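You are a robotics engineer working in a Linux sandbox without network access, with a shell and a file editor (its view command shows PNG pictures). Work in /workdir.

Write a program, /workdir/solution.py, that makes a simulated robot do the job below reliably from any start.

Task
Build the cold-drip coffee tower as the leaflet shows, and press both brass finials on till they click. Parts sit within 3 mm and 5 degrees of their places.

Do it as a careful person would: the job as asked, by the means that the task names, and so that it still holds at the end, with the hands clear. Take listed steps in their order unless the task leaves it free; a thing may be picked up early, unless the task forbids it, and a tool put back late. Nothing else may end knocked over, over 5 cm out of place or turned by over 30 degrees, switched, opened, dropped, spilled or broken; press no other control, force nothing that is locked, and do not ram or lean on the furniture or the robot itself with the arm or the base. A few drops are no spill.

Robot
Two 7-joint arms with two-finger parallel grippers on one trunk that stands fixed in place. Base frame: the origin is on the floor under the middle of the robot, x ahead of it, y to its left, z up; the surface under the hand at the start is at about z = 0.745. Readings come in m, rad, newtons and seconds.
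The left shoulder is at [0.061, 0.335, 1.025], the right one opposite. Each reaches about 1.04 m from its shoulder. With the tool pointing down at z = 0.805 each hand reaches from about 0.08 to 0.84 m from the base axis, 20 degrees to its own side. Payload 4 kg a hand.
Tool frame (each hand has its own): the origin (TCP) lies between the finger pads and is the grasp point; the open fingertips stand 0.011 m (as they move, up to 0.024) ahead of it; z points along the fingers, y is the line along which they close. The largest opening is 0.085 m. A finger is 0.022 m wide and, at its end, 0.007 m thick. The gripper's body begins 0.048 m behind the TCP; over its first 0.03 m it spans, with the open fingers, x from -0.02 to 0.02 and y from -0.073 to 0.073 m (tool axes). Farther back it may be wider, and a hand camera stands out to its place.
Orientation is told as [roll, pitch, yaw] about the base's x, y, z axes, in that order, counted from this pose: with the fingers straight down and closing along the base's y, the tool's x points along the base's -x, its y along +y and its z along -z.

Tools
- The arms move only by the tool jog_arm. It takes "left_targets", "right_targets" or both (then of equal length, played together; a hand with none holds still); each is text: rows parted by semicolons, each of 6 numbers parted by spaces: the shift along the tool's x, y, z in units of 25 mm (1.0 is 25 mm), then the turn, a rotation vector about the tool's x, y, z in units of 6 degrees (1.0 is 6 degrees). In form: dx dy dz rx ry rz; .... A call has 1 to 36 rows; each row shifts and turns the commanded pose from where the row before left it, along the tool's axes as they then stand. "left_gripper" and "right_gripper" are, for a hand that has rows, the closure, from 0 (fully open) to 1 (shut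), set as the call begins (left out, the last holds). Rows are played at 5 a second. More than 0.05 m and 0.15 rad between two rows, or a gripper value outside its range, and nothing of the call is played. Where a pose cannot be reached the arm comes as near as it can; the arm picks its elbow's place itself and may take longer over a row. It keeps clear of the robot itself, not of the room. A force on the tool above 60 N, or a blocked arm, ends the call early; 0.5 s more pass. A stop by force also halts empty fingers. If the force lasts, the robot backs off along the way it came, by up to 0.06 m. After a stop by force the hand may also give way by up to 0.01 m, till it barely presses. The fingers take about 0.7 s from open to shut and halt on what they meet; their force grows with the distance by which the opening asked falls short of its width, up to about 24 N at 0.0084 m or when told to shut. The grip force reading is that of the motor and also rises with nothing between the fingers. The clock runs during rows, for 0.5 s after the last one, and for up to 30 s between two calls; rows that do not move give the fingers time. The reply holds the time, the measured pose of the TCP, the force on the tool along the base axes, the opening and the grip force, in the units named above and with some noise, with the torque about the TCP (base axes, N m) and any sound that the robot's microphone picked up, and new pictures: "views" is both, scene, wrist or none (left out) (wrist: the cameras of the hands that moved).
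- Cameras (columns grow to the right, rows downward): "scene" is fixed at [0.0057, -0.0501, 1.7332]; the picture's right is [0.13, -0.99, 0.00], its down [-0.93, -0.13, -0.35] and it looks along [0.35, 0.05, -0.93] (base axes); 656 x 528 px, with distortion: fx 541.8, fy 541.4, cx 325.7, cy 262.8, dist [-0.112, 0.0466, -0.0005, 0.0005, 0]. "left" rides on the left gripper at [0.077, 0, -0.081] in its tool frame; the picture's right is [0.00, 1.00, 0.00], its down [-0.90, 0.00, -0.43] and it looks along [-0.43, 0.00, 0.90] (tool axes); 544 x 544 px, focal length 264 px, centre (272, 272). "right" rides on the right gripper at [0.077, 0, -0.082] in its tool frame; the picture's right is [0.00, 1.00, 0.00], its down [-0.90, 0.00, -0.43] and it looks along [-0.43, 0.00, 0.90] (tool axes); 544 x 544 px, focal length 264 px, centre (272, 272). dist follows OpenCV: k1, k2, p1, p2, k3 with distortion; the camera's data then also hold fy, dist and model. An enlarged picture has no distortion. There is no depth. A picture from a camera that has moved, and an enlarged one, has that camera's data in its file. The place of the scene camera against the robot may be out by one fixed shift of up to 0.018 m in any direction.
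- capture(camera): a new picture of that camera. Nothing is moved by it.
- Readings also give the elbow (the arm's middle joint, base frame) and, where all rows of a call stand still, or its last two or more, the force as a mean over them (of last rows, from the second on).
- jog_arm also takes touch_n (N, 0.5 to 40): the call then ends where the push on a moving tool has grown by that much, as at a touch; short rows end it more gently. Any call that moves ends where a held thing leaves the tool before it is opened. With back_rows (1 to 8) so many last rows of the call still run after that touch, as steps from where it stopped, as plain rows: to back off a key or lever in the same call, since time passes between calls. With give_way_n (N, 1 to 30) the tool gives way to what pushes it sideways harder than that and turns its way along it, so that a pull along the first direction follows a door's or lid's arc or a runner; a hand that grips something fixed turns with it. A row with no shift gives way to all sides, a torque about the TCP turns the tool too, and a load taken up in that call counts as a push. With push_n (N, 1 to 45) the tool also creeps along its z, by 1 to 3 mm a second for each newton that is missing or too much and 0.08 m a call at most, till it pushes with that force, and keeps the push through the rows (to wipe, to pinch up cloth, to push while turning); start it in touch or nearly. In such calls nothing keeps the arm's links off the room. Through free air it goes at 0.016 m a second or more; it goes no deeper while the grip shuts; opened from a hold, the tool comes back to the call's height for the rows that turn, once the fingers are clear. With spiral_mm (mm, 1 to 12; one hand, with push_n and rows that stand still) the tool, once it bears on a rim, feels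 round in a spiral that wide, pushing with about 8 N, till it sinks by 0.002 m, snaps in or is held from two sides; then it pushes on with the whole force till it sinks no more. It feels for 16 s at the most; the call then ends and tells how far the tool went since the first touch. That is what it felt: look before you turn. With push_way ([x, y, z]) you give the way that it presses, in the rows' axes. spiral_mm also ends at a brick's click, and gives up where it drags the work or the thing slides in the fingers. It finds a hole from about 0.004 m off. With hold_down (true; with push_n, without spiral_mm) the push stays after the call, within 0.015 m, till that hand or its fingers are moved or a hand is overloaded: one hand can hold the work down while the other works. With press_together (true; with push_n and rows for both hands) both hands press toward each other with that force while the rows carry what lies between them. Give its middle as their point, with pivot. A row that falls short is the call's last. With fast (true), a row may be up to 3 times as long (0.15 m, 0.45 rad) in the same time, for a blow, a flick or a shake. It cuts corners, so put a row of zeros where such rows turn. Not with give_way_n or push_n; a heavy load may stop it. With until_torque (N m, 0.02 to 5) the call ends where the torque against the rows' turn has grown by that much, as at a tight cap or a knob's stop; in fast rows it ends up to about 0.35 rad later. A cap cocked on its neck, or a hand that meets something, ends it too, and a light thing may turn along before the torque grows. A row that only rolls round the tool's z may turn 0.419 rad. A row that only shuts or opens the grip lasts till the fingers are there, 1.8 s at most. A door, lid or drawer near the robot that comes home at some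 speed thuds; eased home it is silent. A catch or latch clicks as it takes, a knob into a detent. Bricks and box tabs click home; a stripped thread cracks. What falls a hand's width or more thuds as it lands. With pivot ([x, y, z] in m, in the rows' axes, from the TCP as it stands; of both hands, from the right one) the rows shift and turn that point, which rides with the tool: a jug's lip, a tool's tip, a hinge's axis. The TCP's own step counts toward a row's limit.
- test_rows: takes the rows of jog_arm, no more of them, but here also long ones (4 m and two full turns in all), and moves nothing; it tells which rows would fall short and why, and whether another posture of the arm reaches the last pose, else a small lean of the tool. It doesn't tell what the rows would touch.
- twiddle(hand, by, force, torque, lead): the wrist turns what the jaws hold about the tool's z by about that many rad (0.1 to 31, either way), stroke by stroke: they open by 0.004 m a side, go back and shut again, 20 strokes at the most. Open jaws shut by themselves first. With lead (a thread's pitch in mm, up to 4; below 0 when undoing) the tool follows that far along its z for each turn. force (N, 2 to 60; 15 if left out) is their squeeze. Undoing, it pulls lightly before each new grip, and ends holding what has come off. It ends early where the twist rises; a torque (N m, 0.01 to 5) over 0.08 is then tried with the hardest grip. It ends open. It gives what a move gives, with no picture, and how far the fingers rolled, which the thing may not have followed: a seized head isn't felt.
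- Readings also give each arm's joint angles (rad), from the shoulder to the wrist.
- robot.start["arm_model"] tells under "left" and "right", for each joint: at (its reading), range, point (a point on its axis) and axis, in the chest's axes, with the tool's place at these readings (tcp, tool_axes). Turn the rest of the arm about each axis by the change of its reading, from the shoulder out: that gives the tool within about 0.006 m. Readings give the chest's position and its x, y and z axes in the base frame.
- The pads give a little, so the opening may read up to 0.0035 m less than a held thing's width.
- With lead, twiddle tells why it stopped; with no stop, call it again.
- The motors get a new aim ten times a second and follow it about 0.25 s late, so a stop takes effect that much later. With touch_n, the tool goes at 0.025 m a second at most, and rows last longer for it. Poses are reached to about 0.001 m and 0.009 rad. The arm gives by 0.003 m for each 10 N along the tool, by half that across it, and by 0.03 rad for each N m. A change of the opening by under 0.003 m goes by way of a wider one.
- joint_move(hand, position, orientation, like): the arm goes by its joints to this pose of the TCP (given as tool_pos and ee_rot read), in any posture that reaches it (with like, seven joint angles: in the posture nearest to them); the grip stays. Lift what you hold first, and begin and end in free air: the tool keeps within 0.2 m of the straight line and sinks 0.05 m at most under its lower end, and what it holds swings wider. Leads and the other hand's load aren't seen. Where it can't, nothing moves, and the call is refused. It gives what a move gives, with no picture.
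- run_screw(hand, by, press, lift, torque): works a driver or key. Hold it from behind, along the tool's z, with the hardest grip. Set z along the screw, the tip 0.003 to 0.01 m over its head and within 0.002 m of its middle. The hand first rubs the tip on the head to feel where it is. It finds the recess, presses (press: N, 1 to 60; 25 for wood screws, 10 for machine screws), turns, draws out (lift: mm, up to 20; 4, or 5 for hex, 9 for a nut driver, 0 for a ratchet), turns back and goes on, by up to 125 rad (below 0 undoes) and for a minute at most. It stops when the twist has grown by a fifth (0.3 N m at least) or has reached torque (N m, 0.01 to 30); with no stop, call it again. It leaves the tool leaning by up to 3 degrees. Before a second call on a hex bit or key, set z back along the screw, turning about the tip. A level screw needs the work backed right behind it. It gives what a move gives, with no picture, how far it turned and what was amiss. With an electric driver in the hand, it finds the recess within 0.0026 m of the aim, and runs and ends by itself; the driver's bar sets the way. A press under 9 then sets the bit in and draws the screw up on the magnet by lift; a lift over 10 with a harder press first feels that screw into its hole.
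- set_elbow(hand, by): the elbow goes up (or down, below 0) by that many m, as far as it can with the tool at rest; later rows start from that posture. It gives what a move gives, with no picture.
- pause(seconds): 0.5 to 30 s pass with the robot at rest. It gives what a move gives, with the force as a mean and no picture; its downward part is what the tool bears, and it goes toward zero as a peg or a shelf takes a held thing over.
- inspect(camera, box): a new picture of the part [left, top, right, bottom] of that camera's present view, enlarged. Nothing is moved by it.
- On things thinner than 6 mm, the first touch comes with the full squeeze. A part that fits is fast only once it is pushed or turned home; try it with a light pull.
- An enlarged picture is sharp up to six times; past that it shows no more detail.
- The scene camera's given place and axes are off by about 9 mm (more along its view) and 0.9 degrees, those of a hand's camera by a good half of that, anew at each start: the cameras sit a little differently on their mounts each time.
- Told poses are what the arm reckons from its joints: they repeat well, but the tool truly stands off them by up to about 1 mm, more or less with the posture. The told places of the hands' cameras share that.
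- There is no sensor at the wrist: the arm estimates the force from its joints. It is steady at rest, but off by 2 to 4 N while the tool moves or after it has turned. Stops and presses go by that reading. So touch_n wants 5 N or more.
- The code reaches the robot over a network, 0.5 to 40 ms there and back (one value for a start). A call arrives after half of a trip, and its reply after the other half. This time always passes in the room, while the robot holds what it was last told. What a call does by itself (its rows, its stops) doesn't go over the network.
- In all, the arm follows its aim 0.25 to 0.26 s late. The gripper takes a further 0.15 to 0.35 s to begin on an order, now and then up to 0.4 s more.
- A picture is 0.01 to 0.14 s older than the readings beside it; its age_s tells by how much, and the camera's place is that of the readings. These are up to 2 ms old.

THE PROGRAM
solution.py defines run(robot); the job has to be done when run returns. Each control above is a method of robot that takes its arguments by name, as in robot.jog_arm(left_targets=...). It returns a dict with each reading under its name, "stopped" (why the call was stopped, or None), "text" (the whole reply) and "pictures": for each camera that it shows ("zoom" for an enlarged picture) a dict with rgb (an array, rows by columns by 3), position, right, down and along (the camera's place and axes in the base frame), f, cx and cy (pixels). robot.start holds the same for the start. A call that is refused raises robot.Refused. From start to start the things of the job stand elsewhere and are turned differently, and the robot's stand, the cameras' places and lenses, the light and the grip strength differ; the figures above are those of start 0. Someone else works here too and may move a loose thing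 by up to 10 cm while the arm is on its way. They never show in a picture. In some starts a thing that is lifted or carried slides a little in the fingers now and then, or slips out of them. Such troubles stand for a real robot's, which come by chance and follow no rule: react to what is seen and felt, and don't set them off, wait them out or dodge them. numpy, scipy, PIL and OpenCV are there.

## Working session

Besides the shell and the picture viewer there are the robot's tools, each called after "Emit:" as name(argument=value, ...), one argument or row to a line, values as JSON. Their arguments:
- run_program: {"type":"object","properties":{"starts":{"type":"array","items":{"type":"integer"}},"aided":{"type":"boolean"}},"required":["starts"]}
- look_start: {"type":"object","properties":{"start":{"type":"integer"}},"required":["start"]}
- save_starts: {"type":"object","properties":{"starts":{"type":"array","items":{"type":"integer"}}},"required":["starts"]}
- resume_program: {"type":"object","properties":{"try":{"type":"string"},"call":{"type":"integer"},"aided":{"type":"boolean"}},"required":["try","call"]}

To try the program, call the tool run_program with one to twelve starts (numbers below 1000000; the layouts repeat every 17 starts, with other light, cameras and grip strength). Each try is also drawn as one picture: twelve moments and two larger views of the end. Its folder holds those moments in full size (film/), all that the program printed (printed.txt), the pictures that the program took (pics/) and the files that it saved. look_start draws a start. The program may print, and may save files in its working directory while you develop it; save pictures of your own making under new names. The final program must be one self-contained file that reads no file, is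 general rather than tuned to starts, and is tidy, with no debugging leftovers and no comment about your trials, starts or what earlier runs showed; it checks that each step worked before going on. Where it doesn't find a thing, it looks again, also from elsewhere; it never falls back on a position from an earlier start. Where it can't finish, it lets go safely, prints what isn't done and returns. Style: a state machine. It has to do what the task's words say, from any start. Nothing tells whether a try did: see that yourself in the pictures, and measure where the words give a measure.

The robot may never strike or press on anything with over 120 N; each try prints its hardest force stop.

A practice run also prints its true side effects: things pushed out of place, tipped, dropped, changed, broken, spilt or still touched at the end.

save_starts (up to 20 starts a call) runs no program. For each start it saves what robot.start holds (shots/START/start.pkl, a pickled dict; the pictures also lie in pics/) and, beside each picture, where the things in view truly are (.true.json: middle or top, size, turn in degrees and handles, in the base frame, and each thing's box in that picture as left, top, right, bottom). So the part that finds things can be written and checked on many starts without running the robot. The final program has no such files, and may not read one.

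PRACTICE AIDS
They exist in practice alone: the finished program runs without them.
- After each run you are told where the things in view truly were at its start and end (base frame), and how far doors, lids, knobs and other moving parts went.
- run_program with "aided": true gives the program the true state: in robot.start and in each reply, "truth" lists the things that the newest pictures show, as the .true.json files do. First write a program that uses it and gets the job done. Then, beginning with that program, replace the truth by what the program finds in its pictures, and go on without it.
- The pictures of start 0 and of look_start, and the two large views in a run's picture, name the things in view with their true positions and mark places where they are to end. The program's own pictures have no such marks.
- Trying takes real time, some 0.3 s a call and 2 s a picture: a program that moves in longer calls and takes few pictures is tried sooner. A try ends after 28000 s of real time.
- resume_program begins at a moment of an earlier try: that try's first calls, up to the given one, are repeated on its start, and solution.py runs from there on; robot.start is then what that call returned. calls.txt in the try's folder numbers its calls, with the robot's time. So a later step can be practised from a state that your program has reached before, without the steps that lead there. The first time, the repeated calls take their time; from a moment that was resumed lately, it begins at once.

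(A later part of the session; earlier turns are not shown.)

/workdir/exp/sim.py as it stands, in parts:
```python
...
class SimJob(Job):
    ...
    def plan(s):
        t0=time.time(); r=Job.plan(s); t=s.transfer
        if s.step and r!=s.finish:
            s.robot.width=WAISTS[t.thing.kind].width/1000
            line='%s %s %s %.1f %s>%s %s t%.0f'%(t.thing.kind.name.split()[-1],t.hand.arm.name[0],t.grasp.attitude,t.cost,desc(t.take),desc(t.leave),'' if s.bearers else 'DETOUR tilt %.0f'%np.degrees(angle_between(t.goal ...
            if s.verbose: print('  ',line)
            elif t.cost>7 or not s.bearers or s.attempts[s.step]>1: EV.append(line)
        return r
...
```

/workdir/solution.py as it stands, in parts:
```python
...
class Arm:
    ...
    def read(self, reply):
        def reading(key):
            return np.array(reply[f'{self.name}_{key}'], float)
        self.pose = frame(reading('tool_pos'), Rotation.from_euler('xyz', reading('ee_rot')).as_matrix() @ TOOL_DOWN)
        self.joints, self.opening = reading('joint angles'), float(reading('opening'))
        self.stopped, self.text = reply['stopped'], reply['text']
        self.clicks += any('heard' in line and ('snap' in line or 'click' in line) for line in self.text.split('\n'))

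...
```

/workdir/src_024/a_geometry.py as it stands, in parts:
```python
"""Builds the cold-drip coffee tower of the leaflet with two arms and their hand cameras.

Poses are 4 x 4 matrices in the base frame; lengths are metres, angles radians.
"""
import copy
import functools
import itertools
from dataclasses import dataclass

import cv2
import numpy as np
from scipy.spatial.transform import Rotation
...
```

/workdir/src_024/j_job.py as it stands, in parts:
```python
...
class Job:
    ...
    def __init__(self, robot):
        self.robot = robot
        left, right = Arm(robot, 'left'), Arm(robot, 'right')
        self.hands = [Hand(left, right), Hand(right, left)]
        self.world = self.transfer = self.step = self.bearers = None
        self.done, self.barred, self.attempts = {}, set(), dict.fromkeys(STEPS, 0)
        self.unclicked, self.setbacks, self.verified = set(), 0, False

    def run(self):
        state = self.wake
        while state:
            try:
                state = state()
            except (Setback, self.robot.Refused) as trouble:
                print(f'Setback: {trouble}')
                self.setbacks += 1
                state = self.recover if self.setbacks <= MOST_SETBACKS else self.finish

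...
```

View /tmp/m.png

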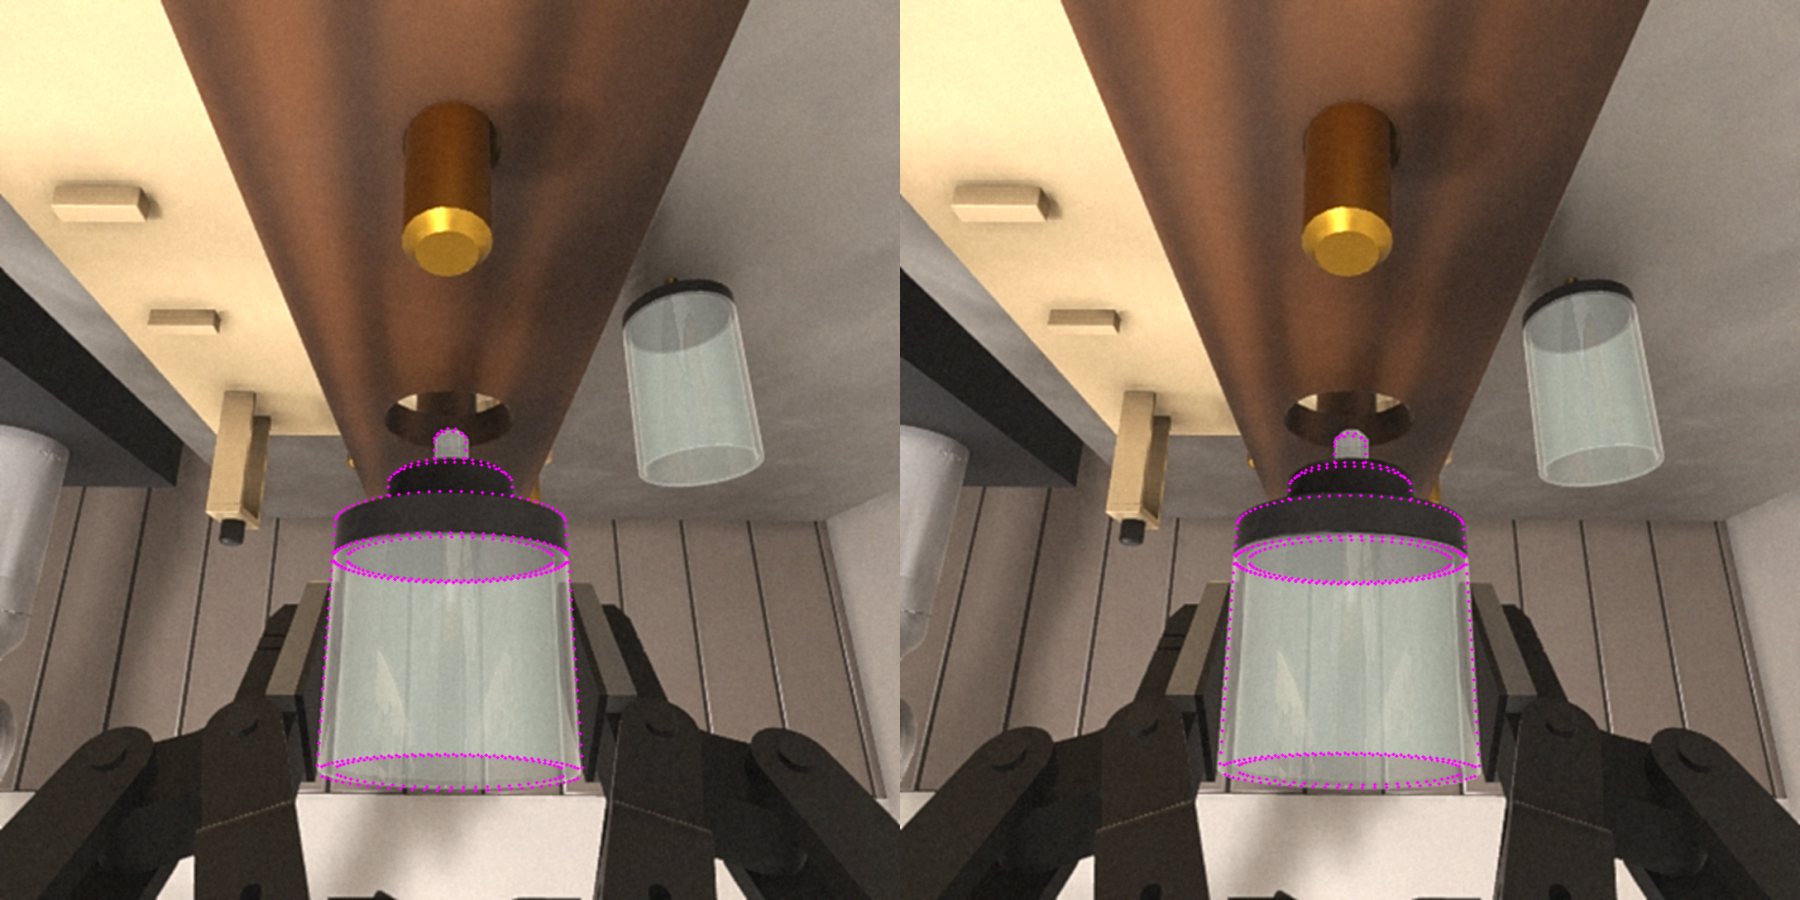

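```bash
cd /workdir; python3 - <<'E'
def sub(f,a,b,n=1):
    s=open(f).read(); assert s.count(a)==n,(f,a,s.count(a)); open(f,'w').write(s.replace(a,b))
sub('src/a_geometry.py','''hand cameras.

Poses are''','''hand cameras.

Parts are found by fitting models of their shapes to the pictures. The work is a state machine (class Job):

    wake -> orient -> survey -> plan
    plan -> overlook -> approach -> take -> carry -> seat -> (press) -> release -> check -> plan
    plan -> review -> finish                                    when all steps of the leaflet are done
    carry, seat -> put_back -> carry                            when a part cannot be brought to its place
    any state -> recover -> review -> survey -> plan            after a setback

Poses are''')
f='src/j_job.py'
sub(f,'''        self.robot = robot
        left, right''','''        # A fit that fails on a useless picture counts as a setback, and so does a refused call.
        self.troubles = (Setback, robot.Refused, ArithmeticError, LookupError, ValueError, cv2.error)
        left, right''')
sub(f,'except (Setback, self.robot.Refused) as trouble:','except self.troubles as trouble:',2)
E
grep -n "self.robot" src/j_job.py; sed -i 's/s\.robot\.width=/s.hands[0].arm.robot.width=/' exp/sim.py
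./build.sh; python3 -c "import solution"; wc solution.py; grep -n "open(\|truth\|pickle\|start [0-9]\|TODO\|debug" solution.py; grep -n "#" solution.py | grep -v -- "----" | cut -c1-150
```

```text
  2347  14721 121901 solution.py
283:# The kinds that stand in the tower with next to no play, and the play of the others.
286:# The tilts, in degrees, at which each part can rest on a level surface.
291:# Where the board's pegs, supports and stand hold parts, in the board's frame.
786:# Ranges of lightness, red - green and green - blue against the board's colour, and how softly they end.
1006:SAG = 0.04  # how far a part may slide down in the fingers on its way
1891:# Views of the table, round by round, for the left arm (the right one's mirror them):
1892:# the target's place from the board's middle, then heading, lean and distance.
1898:# Where a part that does not go in is tried next: across and along the fingers' closing line.
1907:        # A fit that fails on a useless picture counts as a setback, and so does a refused call.
```

Emit:
run_program(
  starts=[109,116,103,111,118,115,117,102,104,106],
)

```text
start 109: the program ran to its end; ended at 1130 s after 562 calls; force stops 0; side effects: none; picture: runs/025_start109/film.png
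truly, at the start (base frame, m): carafe middle [0.472, 0.263, 0.807], turned 38.0 degrees; long dark pillar middle [0.49, 0.145, 0.832], turned -90.0 degrees; short pale pillar middle [0.49, -0.235, 0.82], turned -90.0 degrees; tower shelf middle [0.285, 0.05, 0.774], turned -90.0 degrees; long dark pillar middle [0.49, 0.085, 0.832], turned -90.0 degrees; short pale pillar middle [0.49, -0.295, 0.82], turned -90.0 degrees; tower shelf middle [0.285, -0.2, 0.774], turned -90.0 degrees; short brew cylinder middle [0.316, 0.269, 0.794], turned 59.0 degrees; drip spreader middle [0.409, 0.14, 0.77], turned -112.0 degrees; tall water tank middle [0.575, -0.367, 0.804], turned 146.0 degrees; tank lid middle [0.401, -0.457, 0.754], turned -19.0 degrees; drip valve rod middle [0.285, -0.365, 0.816], turned -90.0 degrees; brass finial middle [0.369, -0.339, 0.769], turned 46.0 degrees; brass finial middle [0.3, -0.469, 0.757], turned 154.0 degrees; drip tower leaflet middle [0.694, 0.179, 0.878], turned -102.0 degrees; slate foot middle [0.445, -0.075, 0.775], turned -90.0 degrees
truly, at the end (base frame, m): carafe middle [0.445, -0.074, 0.827], turned 143.0 degrees; long dark pillar middle [0.445, -0.15, 0.852], turned -106.0 degrees; short pale pillar middle [0.445, -0.15, 0.975], turned -61.0 degrees; tower shelf middle [0.445, -0.075, 0.907], turned -90.0 degrees; long dark pillar middle [0.445, 0.0, 0.852], turned 121.0 degrees; short pale pillar middle [0.445, 0.0, 0.975], turned -88.0 degrees; tower shelf middle [0.446, -0.075, 1.017], turned -90.0 degrees; short brew cylinder middle [0.446, -0.075, 0.925], turned 89.0 degrees; drip spreader middle [0.446, -0.075, 0.968], turned 99.0 degrees; tall water tank middle [0.447, -0.074, 1.057], turned -154.0 degrees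; tank lid middle [0.447, -0.075, 1.119], turned -48.0 degrees; drip valve rod middle [0.447, -0.075, 1.09], turned -180.0 degrees; brass finial middle [0.445, 0.0, 1.035], turned 17.0 degrees; brass finial middle [0.445, -0.15, 1.035], turned 95.0 degrees; drip tower leaflet middle [0.694, 0.179, 0.878], turned -102.0 degrees
The tower is built and both finials clicked.

start 116: the program ran to its end; ended at 1170 s after 587 calls; force stops 0; side effects: none; picture: runs/025_start116/film.png
truly, at the start (base frame, m): carafe middle [0.486, 0.296, 0.807], turned 113.0 degrees; long dark pillar middle [0.49, 0.195, 0.832], turned -90.0 degrees; short pale pillar middle [0.49, -0.185, 0.82], turned -90.0 degrees; tower shelf middle [0.285, 0.1, 0.774], turned -90.0 degrees; long dark pillar middle [0.49, 0.135, 0.832], turned -90.0 degrees; short pale pillar middle [0.49, -0.245, 0.82], turned -90.0 degrees; tower shelf middle [0.285, -0.15, 0.774], turned -90.0 degrees; short brew cylinder middle [0.272, 0.261, 0.794], turned -131.0 degrees; drip spreader middle [0.416, 0.164, 0.77], turned 116.0 degrees; tall water tank middle [0.389, -0.327, 0.816], turned 68.0 degrees; tank lid middle [0.582, -0.233, 0.754], turned 104.0 degrees; drip valve rod middle [0.285, -0.315, 0.816], turned -90.0 degrees; brass finial middle [0.557, -0.041, 0.757], turned -117.0 degrees; brass finial middle [0.252, -0.302, 0.769], turned 88.0 degrees; drip tower leaflet middle [0.68, 0.256, 0.878], turned -84.0 degrees; slate foot middle [0.445, -0.025, 0.775], turned -90.0 degrees
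truly, at the end (base frame, m): carafe middle [0.445, -0.024, 0.827], turned -112.0 degrees; long dark pillar middle [0.445, -0.1, 0.852], turned 135.0 degrees; short pale pillar middle [0.445, -0.099, 0.975], turned -120.0 degrees; tower shelf middle [0.445, -0.025, 0.907], turned -90.0 degrees; long dark pillar middle [0.445, 0.05, 0.852], turned 135.0 degrees; short pale pillar middle [0.445, 0.05, 0.975], turned 135.0 degrees; tower shelf middle [0.446, -0.025, 1.017], turned -90.0 degrees; short brew cylinder middle [0.446, -0.026, 0.925], turned -131.0 degrees; drip spreader middle [0.446, -0.026, 0.968], turned 12.0 degrees; tall water tank middle [0.446, -0.026, 1.057], turned 82.0 degrees; tank lid middle [0.446, -0.025, 1.119], turned 59.0 degrees; drip valve rod middle [0.447, -0.024, 1.09], turned -151.0 degrees; brass finial middle [0.445, 0.05, 1.035], turned -147.0 degrees; brass finial middle [0.445, -0.099, 1.035], turned -2.0 degrees; drip tower leaflet middle [0.68, 0.256, 0.878], turned -84.0 degrees
The tower is built and both finials clicked.

start 103: the program ran to its end; ended at 1143 s after 599 calls; force stops 0; side effects: none; picture: runs/025_start103/film.png
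truly, at the start (base frame, m): carafe middle [0.553, 0.333, 0.807], turned -131.0 degrees; long dark pillar middle [0.54, 0.245, 0.832], turned -90.0 degrees; short pale pillar middle [0.54, -0.135, 0.82], turned -90.0 degrees; tower shelf middle [0.335, 0.15, 0.774], turned -90.0 degrees; long dark pillar middle [0.54, 0.185, 0.832], turned -90.0 degrees; short pale pillar middle [0.54, -0.195, 0.82], turned -90.0 degrees; tower shelf middle [0.335, -0.1, 0.774], turned -90.0 degrees; short brew cylinder middle [0.38, 0.445, 0.77], turned 5.0 degrees; drip spreader middle [0.486, 0.194, 0.77], turned -7.0 degrees; tall water tank middle [0.404, -0.365, 0.804], turned -114.0 degrees; tank lid middle [0.579, -0.355, 0.754], turned 124.0 degrees; drip valve rod middle [0.335, -0.265, 0.816], turned -90.0 degrees; brass finial middle [0.421, -0.143, 0.769], turned 142.0 degrees; brass finial middle [0.3, -0.288, 0.769], turned 173.0 degrees; slate foot middle [0.495, 0.025, 0.775], turned -90.0 degrees; drip tower leaflet middle [0.778, 0.271, 0.878], turned -102.0 degrees
truly, at the end (base frame, m): carafe middle [0.495, 0.025, 0.827], turned 5.0 degrees; long dark pillar middle [0.495, -0.05, 0.852], turned 29.0 degrees; short pale pillar middle [0.495, -0.049, 0.975], turned -90.0 degrees; tower shelf middle [0.496, 0.025, 1.017], turned -90.0 degrees; long dark pillar middle [0.495, 0.1, 0.852], turned 151.0 degrees; short pale pillar middle [0.495, 0.1, 0.975], turned -121.0 degrees; tower shelf middle [0.495, 0.025, 0.907], turned -90.0 degrees; short brew cylinder middle [0.496, 0.025, 0.925], turned 176.0 degrees; drip spreader middle [0.497, 0.025, 0.968], turned 128.0 degrees; tall water tank middle [0.496, 0.025, 1.057], turned 65.0 degrees; tank lid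 middle [0.496, 0.026, 1.119], turned -146.0 degrees; drip valve rod middle [0.495, 0.026, 1.09], turned 61.0 degrees; brass finial middle [0.495, 0.1, 1.035], turned 150.0 degrees; brass finial middle [0.495, -0.049, 1.035], turned 158.0 degrees
Setback: the fingers did not close on the brass finial
The tower is built and both finials clicked.

start 111: the program ran to its end; ended at 575 s after 313 calls; force stops 0; side effects: none; picture: runs/025_start111/film.png
truly, at the start (base frame, m): carafe middle [0.437, 0.078, 0.807], turned 8.0 degrees; long dark pillar middle [0.54, 0.145, 0.832], turned -90.0 degrees; short pale pillar middle [0.54, -0.235, 0.82], turned -90.0 degrees; tower shelf middle [0.335, 0.05, 0.774], turned -90.0 degrees; long dark pillar middle [0.54, 0.085, 0.832], turned -90.0 degrees; short pale pillar middle [0.54, -0.295, 0.82], turned -90.0 degrees; tower shelf middle [0.335, -0.2, 0.774], turned -90.0 degrees; short brew cylinder middle [0.522, 0.291, 0.782], turned -108.0 degrees; drip spreader middle [0.335, 0.231, 0.77], turned 77.0 degrees; tall water tank middle [0.677, -0.439, 0.774], turned 67.0 degrees; tank lid middle [0.468, -0.411, 0.766], turned 77.0 degrees; drip valve rod middle [0.335, -0.365, 0.816], turned -90.0 degrees; brass finial middle [0.266, -0.26, 0.756], turned 92.0 degrees; brass finial middle [0.457, -0.216, 0.769], turned 73.0 degrees; beige parts board middle [0.435, -0.075, 0.8], turned -90.0 degrees; slate foot middle [0.495, -0.075, 0.775], turned -90.0 degrees
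truly, at the end (base frame, m): carafe middle [0.495, -0.074, 0.827], turned 144.0 degrees; long dark pillar middle [0.417, 0.114, 0.776], turned -67.0 degrees; short pale pillar middle [0.54, -0.235, 0.82], turned -90.0 degrees; tower shelf middle [0.333, 0.051, 0.774], turned -85.0 degrees; long dark pillar middle [0.495, 0.0, 0.852], turned 135.0 degrees; short pale pillar middle [0.54, -0.295, 0.82], turned -90.0 degrees; tower shelf middle [0.335, -0.2, 0.774], turned -90.0 degrees; short brew cylinder middle [0.522, 0.291, 0.782], turned -108.0 degrees; drip spreader middle [0.335, 0.231, 0.77], turned 77.0 degrees; tall water tank middle [0.677, -0.439, 0.774], turned 67.0 degrees; tank lid middle [0.468, -0.411, 0.766], turned 77.0 degrees; drip valve rod middle [0.335, -0.365, 0.816], turned -90.0 degrees; brass finial middle [0.266, -0.26, 0.756], turned 92.0 degrees; brass finial middle [0.457, -0.216, 0.769], turned 73.0 degrees
Setback: the right arm was stopped on its way: stopped in row 8 (right hand): the held thing left the tool; the commanded pose is now the measured one
Not done: long dark pillar, tower shelf, short brew cylinder, drip spreader, short pale pillar, short pale pillar, tower shelf, brass finial, brass finial, tall water tank, tank lid, drip valve rod

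start 118: the program ran to its end; ended at 1126 s after 597 calls; force stops 0; side effects: none; picture: runs/025_start118/film.png
truly, at the start (base frame, m): carafe middle [0.28, 0.324, 0.807], turned -154.0 degrees; long dark pillar middle [0.49, 0.245, 0.832], turned -90.0 degrees; short pale pillar middle [0.49, -0.135, 0.82], turned -90.0 degrees; tower shelf middle [0.285, 0.15, 0.774], turned -90.0 degrees; long dark pillar middle [0.49, 0.185, 0.832], turned -90.0 degrees; short pale pillar middle [0.49, -0.195, 0.82], turned -90.0 degrees; tower shelf middle [0.285, -0.1, 0.774], turned -90.0 degrees; short brew cylinder middle [0.423, 0.44, 0.77], turned -1.0 degrees; drip spreader middle [0.503, 0.363, 0.77], turned 102.0 degrees; tall water tank middle [0.38, -0.453, 0.775], turned 5.0 degrees; tank lid middle [0.306, -0.344, 0.761], turned -56.0 degrees; drip valve rod middle [0.285, -0.265, 0.816], turned -90.0 degrees; brass finial middle [0.213, -0.208, 0.756], turned -95.0 degrees; brass finial middle [0.353, -0.091, 0.769], turned 174.0 degrees; slate foot middle [0.445, 0.025, 0.775], turned -90.0 degrees; beige parts board middle [0.385, 0.025, 0.8], turned -90.0 degrees
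truly, at the end (base frame, m): carafe middle [0.446, 0.025, 0.827], turned -19.0 degrees; long dark pillar middle [0.445, -0.05, 0.852], turned 3.0 degrees; short pale pillar middle [0.445, -0.05, 0.975], turned -106.0 degrees; tower shelf middle [0.445, 0.025, 0.907], turned -90.0 degrees; long dark pillar middle [0.445, 0.1, 0.852], turned 90.0 degrees; short pale pillar middle [0.446, 0.1, 0.975], turned -105.0 degrees; tower shelf middle [0.446, 0.026, 1.017], turned -90.0 degrees; short brew cylinder middle [0.445, 0.025, 0.925], turned 176.0 degrees; drip spreader middle [0.445, 0.025, 0.968], turned -78.0 degrees; tall water tank middle [0.447, 0.026, 1.057], turned 160.0 degrees; tank lid middle [0.446, 0.027, 1.119], turned 137.0 degrees; drip valve rod middle [0.446, 0.027, 1.09], turned -150.0 degrees; brass finial middle [0.445, -0.05, 1.035], turned -156.0 degrees; brass finial middle [0.446, 0.1, 1.035], turned 83.0 degrees; drip tower leaflet middle [0.689, 0.242, 0.878], turned -95.0 degrees
The tower is built and both finials clicked.

start 115: the program ran to its end; ended at 1500 s after 766 calls; force stops 0; side effects: none; picture: runs/025_start115/film.png
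truly, at the start (base frame, m): carafe middle [0.319, 0.202, 0.807], turned -99.0 degrees; long dark pillar middle [0.49, 0.145, 0.832], turned -90.0 degrees; short pale pillar middle [0.49, -0.235, 0.82], turned -90.0 degrees; tower shelf middle [0.285, 0.05, 0.774], turned -90.0 degrees; long dark pillar middle [0.49, 0.085, 0.832], turned -90.0 degrees; short pale pillar middle [0.49, -0.295, 0.82], turned -90.0 degrees; tower shelf middle [0.285, -0.2, 0.774], turned -90.0 degrees; short brew cylinder middle [0.364, 0.301, 0.782], turned -176.0 degrees; drip spreader middle [0.434, 0.075, 0.77], turned -169.0 degrees; tall water tank middle [0.384, -0.3, 0.816], turned -113.0 degrees; tank lid middle [0.395, -0.439, 0.762], turned 44.0 degrees; drip valve rod middle [0.285, -0.365, 0.816], turned -90.0 degrees; brass finial middle [0.571, -0.147, 0.757], turned -65.0 degrees; brass finial middle [0.552, -0.34, 0.757], turned -98.0 degrees; slate foot middle [0.445, -0.075, 0.775], turned -90.0 degrees; drip tower leaflet middle [0.699, 0.09, 0.878], turned -83.0 degrees
truly, at the end (base frame, m): carafe middle [0.446, -0.075, 0.827], turned -152.0 degrees; long dark pillar middle [0.445, -0.15, 0.852], turned -105.0 degrees; short pale pillar middle [0.445, -0.149, 0.975], turned -120.0 degrees; tower shelf middle [0.445, -0.075, 0.907], turned -90.0 degrees; long dark pillar middle [0.445, 0.0, 0.852], turned 123.0 degrees; short pale pillar middle [0.446, 0.0, 0.975], turned 135.0 degrees; tower shelf middle [0.445, -0.075, 1.017], turned -90.0 degrees; short brew cylinder middle [0.445, -0.075, 0.925], turned -27.0 degrees; drip spreader middle [0.445, -0.074, 0.968], turned -50.0 degrees; tall water tank middle [0.445, -0.075, 1.057], turned -113.0 degrees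; tank lid middle [0.445, -0.074, 1.119], turned -162.0 degrees; drip valve rod middle [0.445, -0.074, 1.09], turned -135.0 degrees; brass finial middle [0.445, -0.149, 1.035], turned -81.0 degrees; brass finial middle [0.446, 0.0, 1.035], turned 67.0 degrees
Setback: the right arm was stopped on its way: stopped in row 12 (right hand): the held thing left the tool; the commanded pose is now the measured one
Setback: the right arm was stopped on its way: stopped in row 6 (right hand): the held thing left the tool; the commanded pose is now the measured one
The tower is built and both finials clicked.

start 117: the program ran to its end; ended at 1133 s after 552 calls; force stops 0; side effects: none; picture: runs/025_start117/film.png
truly, at the start (base frame, m): carafe middle [0.376, 0.22, 0.807], turned 152.0 degrees; long dark pillar middle [0.59, 0.145, 0.832], turned -90.0 degrees; short pale pillar middle [0.59, -0.235, 0.82], turned -90.0 degrees; tower shelf middle [0.385, 0.05, 0.774], turned -90.0 degrees; long dark pillar middle [0.59, 0.085, 0.832], turned -90.0 degrees; short pale pillar middle [0.59, -0.295, 0.82], turned -90.0 degrees; tower shelf middle [0.385, -0.2, 0.774], turned -90.0 degrees; short brew cylinder middle [0.607, 0.23, 0.794], turned -121.0 degrees; drip spreader middle [0.47, 0.121, 0.77], turned 10.0 degrees; tall water tank middle [0.525, -0.47, 0.804], turned -174.0 degrees; tank lid middle [0.466, -0.358, 0.766], turned 89.0 degrees; drip valve rod middle [0.385, -0.365, 0.816], turned -90.0 degrees; brass finial middle [0.676, -0.225, 0.757], turned -159.0 degrees; brass finial middle [0.394, -0.404, 0.769], turned 143.0 degrees; slate foot middle [0.545, -0.075, 0.775], turned -90.0 degrees; beige parts board middle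 [0.485, -0.075, 0.8], turned -90.0 degrees
truly, at the end (base frame, m): carafe middle [0.546, -0.075, 0.827], turned 2.0 degrees; long dark pillar middle [0.545, -0.15, 0.852], turned -105.0 degrees; short pale pillar middle [0.545, -0.15, 0.975], turned -120.0 degrees; tower shelf middle [0.545, -0.075, 0.907], turned -90.0 degrees; long dark pillar middle [0.545, 0.0, 0.852], turned 163.0 degrees; short pale pillar middle [0.545, 0.0, 0.975], turned 150.0 degrees; tower shelf middle [0.546, -0.075, 1.017], turned 90.0 degrees; short brew cylinder middle [0.545, -0.076, 0.925], turned -121.0 degrees; drip spreader middle [0.545, -0.076, 0.968], turned 24.0 degrees; tall water tank middle [0.546, -0.074, 1.057], turned -39.0 degrees; tank lid middle [0.547, -0.075, 1.119], turned -106.0 degrees; drip valve rod middle [0.547, -0.076, 1.09], turned 46.0 degrees; brass finial middle [0.545, 0.0, 1.035], turned 171.0 degrees; brass finial middle [0.545, -0.15, 1.035], turned 113.0 degrees
The tower is built and both finials clicked.

start 102: the program ran to its end; ended at 1105 s after 569 calls; force stops 0; side effects: none; picture: runs/025_start102/film.png
truly, at the start (base frame, m): carafe middle [0.507, 0.274, 0.807], turned 99.0 degrees; long dark pillar middle [0.49, 0.195, 0.832], turned -90.0 degrees; short pale pillar middle [0.49, -0.185, 0.82], turned -90.0 degrees; tower shelf middle [0.285, 0.1, 0.774], turned -90.0 degrees; long dark pillar middle [0.49, 0.135, 0.832], turned -90.0 degrees; short pale pillar middle [0.49, -0.245, 0.82], turned -90.0 degrees; tower shelf middle [0.285, -0.15, 0.774], turned -90.0 degrees; short brew cylinder middle [0.365, 0.334, 0.782], turned -126.0 degrees; drip spreader middle [0.371, 0.22, 0.77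], turned -117.0 degrees; tall water tank middle [0.559, -0.095, 0.804], turned -85.0 degrees; tank lid middle [0.436, -0.343, 0.766], turned -31.0 degrees; drip valve rod middle [0.285, -0.315, 0.816], turned -90.0 degrees; brass finial middle [0.551, -0.257, 0.757], turned -1.0 degrees; brass finial middle [0.567, -0.297, 0.757], turned 166.0 degrees; slate foot middle [0.445, -0.025, 0.775], turned -90.0 degrees; drip tower leaflet middle [0.715, 0.208, 0.878], turned -79.0 degrees
truly, at the end (base frame, m): carafe middle [0.445, -0.025, 0.827], turned -125.0 degrees; long dark pillar middle [0.445, -0.1, 0.852], turned -102.0 degrees; short pale pillar middle [0.445, -0.099, 0.975], turned -124.0 degrees; tower shelf middle [0.446, -0.025, 0.907], turned -90.0 degrees; long dark pillar middle [0.445, 0.05, 0.852], turned 135.0 degrees; short pale pillar middle [0.445, 0.05, 0.975], turned -75.0 degrees; tower shelf middle [0.446, -0.025, 1.017], turned -90.0 degrees; short brew cylinder middle [0.445, -0.025, 0.925], turned 69.0 degrees; drip spreader middle [0.445, -0.026, 0.968], turned 142.0 degrees; tall water tank middle [0.446, -0.024, 1.057], turned -86.0 degrees; tank lid middle [0.446, -0.024, 1.119], turned -17.0 degrees; drip valve rod middle [0.446, -0.024, 1.09], turned -150.0 degrees; brass finial middle [0.445, -0.099, 1.035], turned -16.0 degrees; brass finial middle [0.445, 0.05, 1.035], turned 166.0 degrees; drip tower leaflet middle [0.715, 0.208, 0.878], turned -79.0 degrees
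The tower is built and both finials clicked.

start 104: the program ran to its end; ended at 1117 s after 583 calls; force stops 0; side effects: none; picture: runs/025_start104/film.png
truly, at the start (base frame, m): carafe middle [0.442, 0.279, 0.807], turned -66.0 degrees; long dark pillar middle [0.49, 0.195, 0.832], turned -90.0 degrees; short pale pillar middle [0.49, -0.185, 0.82], turned -90.0 degrees; tower shelf middle [0.285, 0.1, 0.774], turned -90.0 degrees; long dark pillar middle [0.49, 0.135, 0.832], turned -90.0 degrees; short pale pillar middle [0.49, -0.245, 0.82], turned -90.0 degrees; tower shelf middle [0.285, -0.15, 0.774], turned -90.0 degrees; short brew cylinder middle [0.318, 0.274, 0.794], turned 160.0 degrees; drip spreader middle [0.411, 0.169, 0.77], turned -63.0 degrees; tall water tank middle [0.416, -0.276, 0.816], turned -151.0 degrees; tank lid middle [0.589, -0.309, 0.754], turned -91.0 degrees; drip valve rod middle [0.285, -0.315, 0.816], turned -90.0 degrees; brass finial middle [0.213, -0.142, 0.756], turned -92.0 degrees; brass finial middle [0.358, -0.187, 0.769], turned -152.0 degrees; slate foot middle [0.445, -0.025, 0.775], turned -90.0 degrees; drip tower leaflet middle [0.706, 0.178, 0.878], turned -104.0 degrees
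truly, at the end (base frame, m): carafe middle [0.446, -0.024, 0.827], turned 70.0 degrees; long dark pillar middle [0.445, -0.1, 0.852], turned -60.0 degrees; short pale pillar middle [0.445, 0.05, 0.975], turned -90.0 degrees; tower shelf middle [0.445, -0.024, 0.907], turned -90.0 degrees; long dark pillar middle [0.445, 0.05, 0.852], turned 120.0 degrees; short pale pillar middle [0.445, -0.1, 0.975], turned -135.0 degrees; tower shelf middle [0.445, -0.025, 1.017], turned -90.0 degrees; short brew cylinder middle [0.445, -0.025, 0.925], turned -109.0 degrees; drip spreader middle [0.445, -0.025, 0.968], turned 163.0 degrees; tall water tank middle [0.445, -0.026, 1.057], turned -136.0 degrees; tank lid middle [0.445, -0.025, 1.119], turned -1.0 degrees; drip valve rod middle [0.445, -0.025, 1.09], turned -149.0 degrees; brass finial middle [0.445, -0.1, 1.035], turned 91.0 degrees; brass finial middle [0.445, 0.05, 1.035], turned 118.0 degrees; drip tower leaflet middle [0.706, 0.178, 0.878], turned -104.0 degrees
The tower is built and both finials clicked.

start 106: the program ran to its end; ended at 998 s after 495 calls; force stops 0; side effects: none; picture: runs/025_start106/film.png
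truly, at the start (base frame, m): carafe middle [0.714, 0.335, 0.807], turned -117.0 degrees; long dark pillar middle [0.74, 0.245, 0.832], turned -90.0 degrees; short pale pillar middle [0.74, -0.135, 0.82], turned -90.0 degrees; tower shelf middle [0.535, 0.15, 0.774], turned -90.0 degrees; long dark pillar middle [0.74, 0.185, 0.832], turned -90.0 degrees; short pale pillar middle [0.74, -0.195, 0.82], turned -90.0 degrees; tower shelf middle [0.535, -0.1, 0.774], turned -90.0 degrees; short brew cylinder middle [0.621, 0.263, 0.794], turned -158.0 degrees; drip spreader middle [0.688, 0.42, 0.758], turned 76.0 degrees; tall water tank middle [0.809, -0.148, 0.804], turned 104.0 degrees; tank lid middle [0.6, -0.275, 0.766], turned 18.0 degrees; drip valve rod middle [0.535, -0.265, 0.816], turned -90.0 degrees; brass finial middle [0.493, -0.339, 0.757], turned 31.0 degrees; brass finial middle [0.713, -0.237, 0.769], turned 28.0 degrees; beige parts board middle [0.635, 0.025, 0.8], turned -90.0 degrees
truly, at the end (base frame, m): carafe middle [0.695, 0.025, 0.827], turned -26.0 degrees; long dark pillar middle [0.695, -0.049, 0.852], turned 1.0 degrees; short pale pillar middle [0.695, -0.049, 0.975], turned -60.0 degrees; tower shelf middle [0.696, 0.025, 1.017], turned -90.0 degrees; long dark pillar middle [0.695, 0.1, 0.852], turned 150.0 degrees; short pale pillar middle [0.695, 0.1, 0.975], turned -75.0 degrees; tower shelf middle [0.695, 0.025, 0.907], turned -90.0 degrees; short brew cylinder middle [0.695, 0.026, 0.925], turned 67.0 degrees; drip spreader middle [0.695, 0.026, 0.968], turned 151.0 degrees; tall water tank middle [0.696, 0.026, 1.057], turned 29.0 degrees; tank lid middle [0.696, 0.025, 1.119], turned -87.0 degrees; drip valve rod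 middle [0.695, 0.025, 1.09], turned 30.0 degrees; brass finial middle [0.695, 0.1, 1.035], turned 0.0 degrees; brass finial middle [0.695, -0.049, 1.035], turned -46.0 degrees
The tower is built and both finials clicked.
```

```bash
cd /workdir; cp -r src src_025; cp solution.py solution_025.py
tail -n 75 runs/025_start111/calls.txt | cut -c1-110 | awk '{print $1,$2,$3,$4}' | tr '\n' ';' | cut -c1-1800; ls runs/025_start111/pics | tail -n 8
```

```text
239 426.9 s jog_arm;240 427.2 s test_rows;241 429.0 s jog_arm;242 430.8 s jog_arm;243 432.4 s jog_arm;244 432.4 s inspect;245 432.8 s inspect;246 440.7 s test_rows;247 442.6 s jog_arm;248 445.1 s jog_arm;249 446.7 s jog_arm;250 448.0 s jog_arm;251 448.4 s test_rows;252 450.1 s jog_arm;253 452.4 s jog_arm;254 452.4 s inspect;255 453.0 s inspect;256 455.7 s jog_arm;257 455.9 s test_rows;258 457.8 s jog_arm;259 457.9 s inspect;260 470.4 s test_rows;261 472.1 s jog_arm;262 474.6 s jog_arm;263 476.2 s jog_arm;264 476.9 s jog_arm;265 477.3 s test_rows;266 479.9 s jog_arm;267 481.6 s jog_arm;268 483.1 s jog_arm;269 483.2 s inspect;270 483.7 s inspect;271 493.9 s test_rows;272 495.7 s jog_arm;273 498.2 s jog_arm;274 499.7 s jog_arm;275 501.1 s jog_arm;276 501.5 s test_rows;277 504.0 s jog_arm;278 505.6 s jog_arm;279 505.6 s inspect;280 506.2 s inspect;281 509.4 s jog_arm;282 509.7 s test_rows;283 511.6 s jog_arm;284 511.6 s inspect;285 525.4 s test_rows;286 527.3 s jog_arm;287 529.2 s jog_arm;288 530.8 s jog_arm;289 531.5 s jog_arm;290 532.0 s test_rows;291 534.5 s jog_arm;292 536.2 s jog_arm;293 537.8 s jog_arm;294 537.8 s inspect;295 538.3 s inspect;296 547.4 s test_rows;297 549.9 s jog_arm;298 551.7 s jog_arm;299 553.2 s jog_arm;300 554.8 s jog_arm;301 555.0 s test_rows;302 556.8 s jog_arm;303 558.3 s jog_arm;304 558.3 s inspect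;305 558.8 s inspect;306 561.6 s jog_arm;307 561.7 s test_rows;308 563.6 s jog_arm;309 563.6 s inspect;310 568.0 s test_rows;311 569.9 s jog_arm;312 572.4 s jog_arm;313 574.7 s jog_arm;
333_zoom.json
333_zoom.png
343_zoom.json
343_zoom.png
344_zoom.json
344_zoom.png
348_zoom.json
348_zoom.png
```

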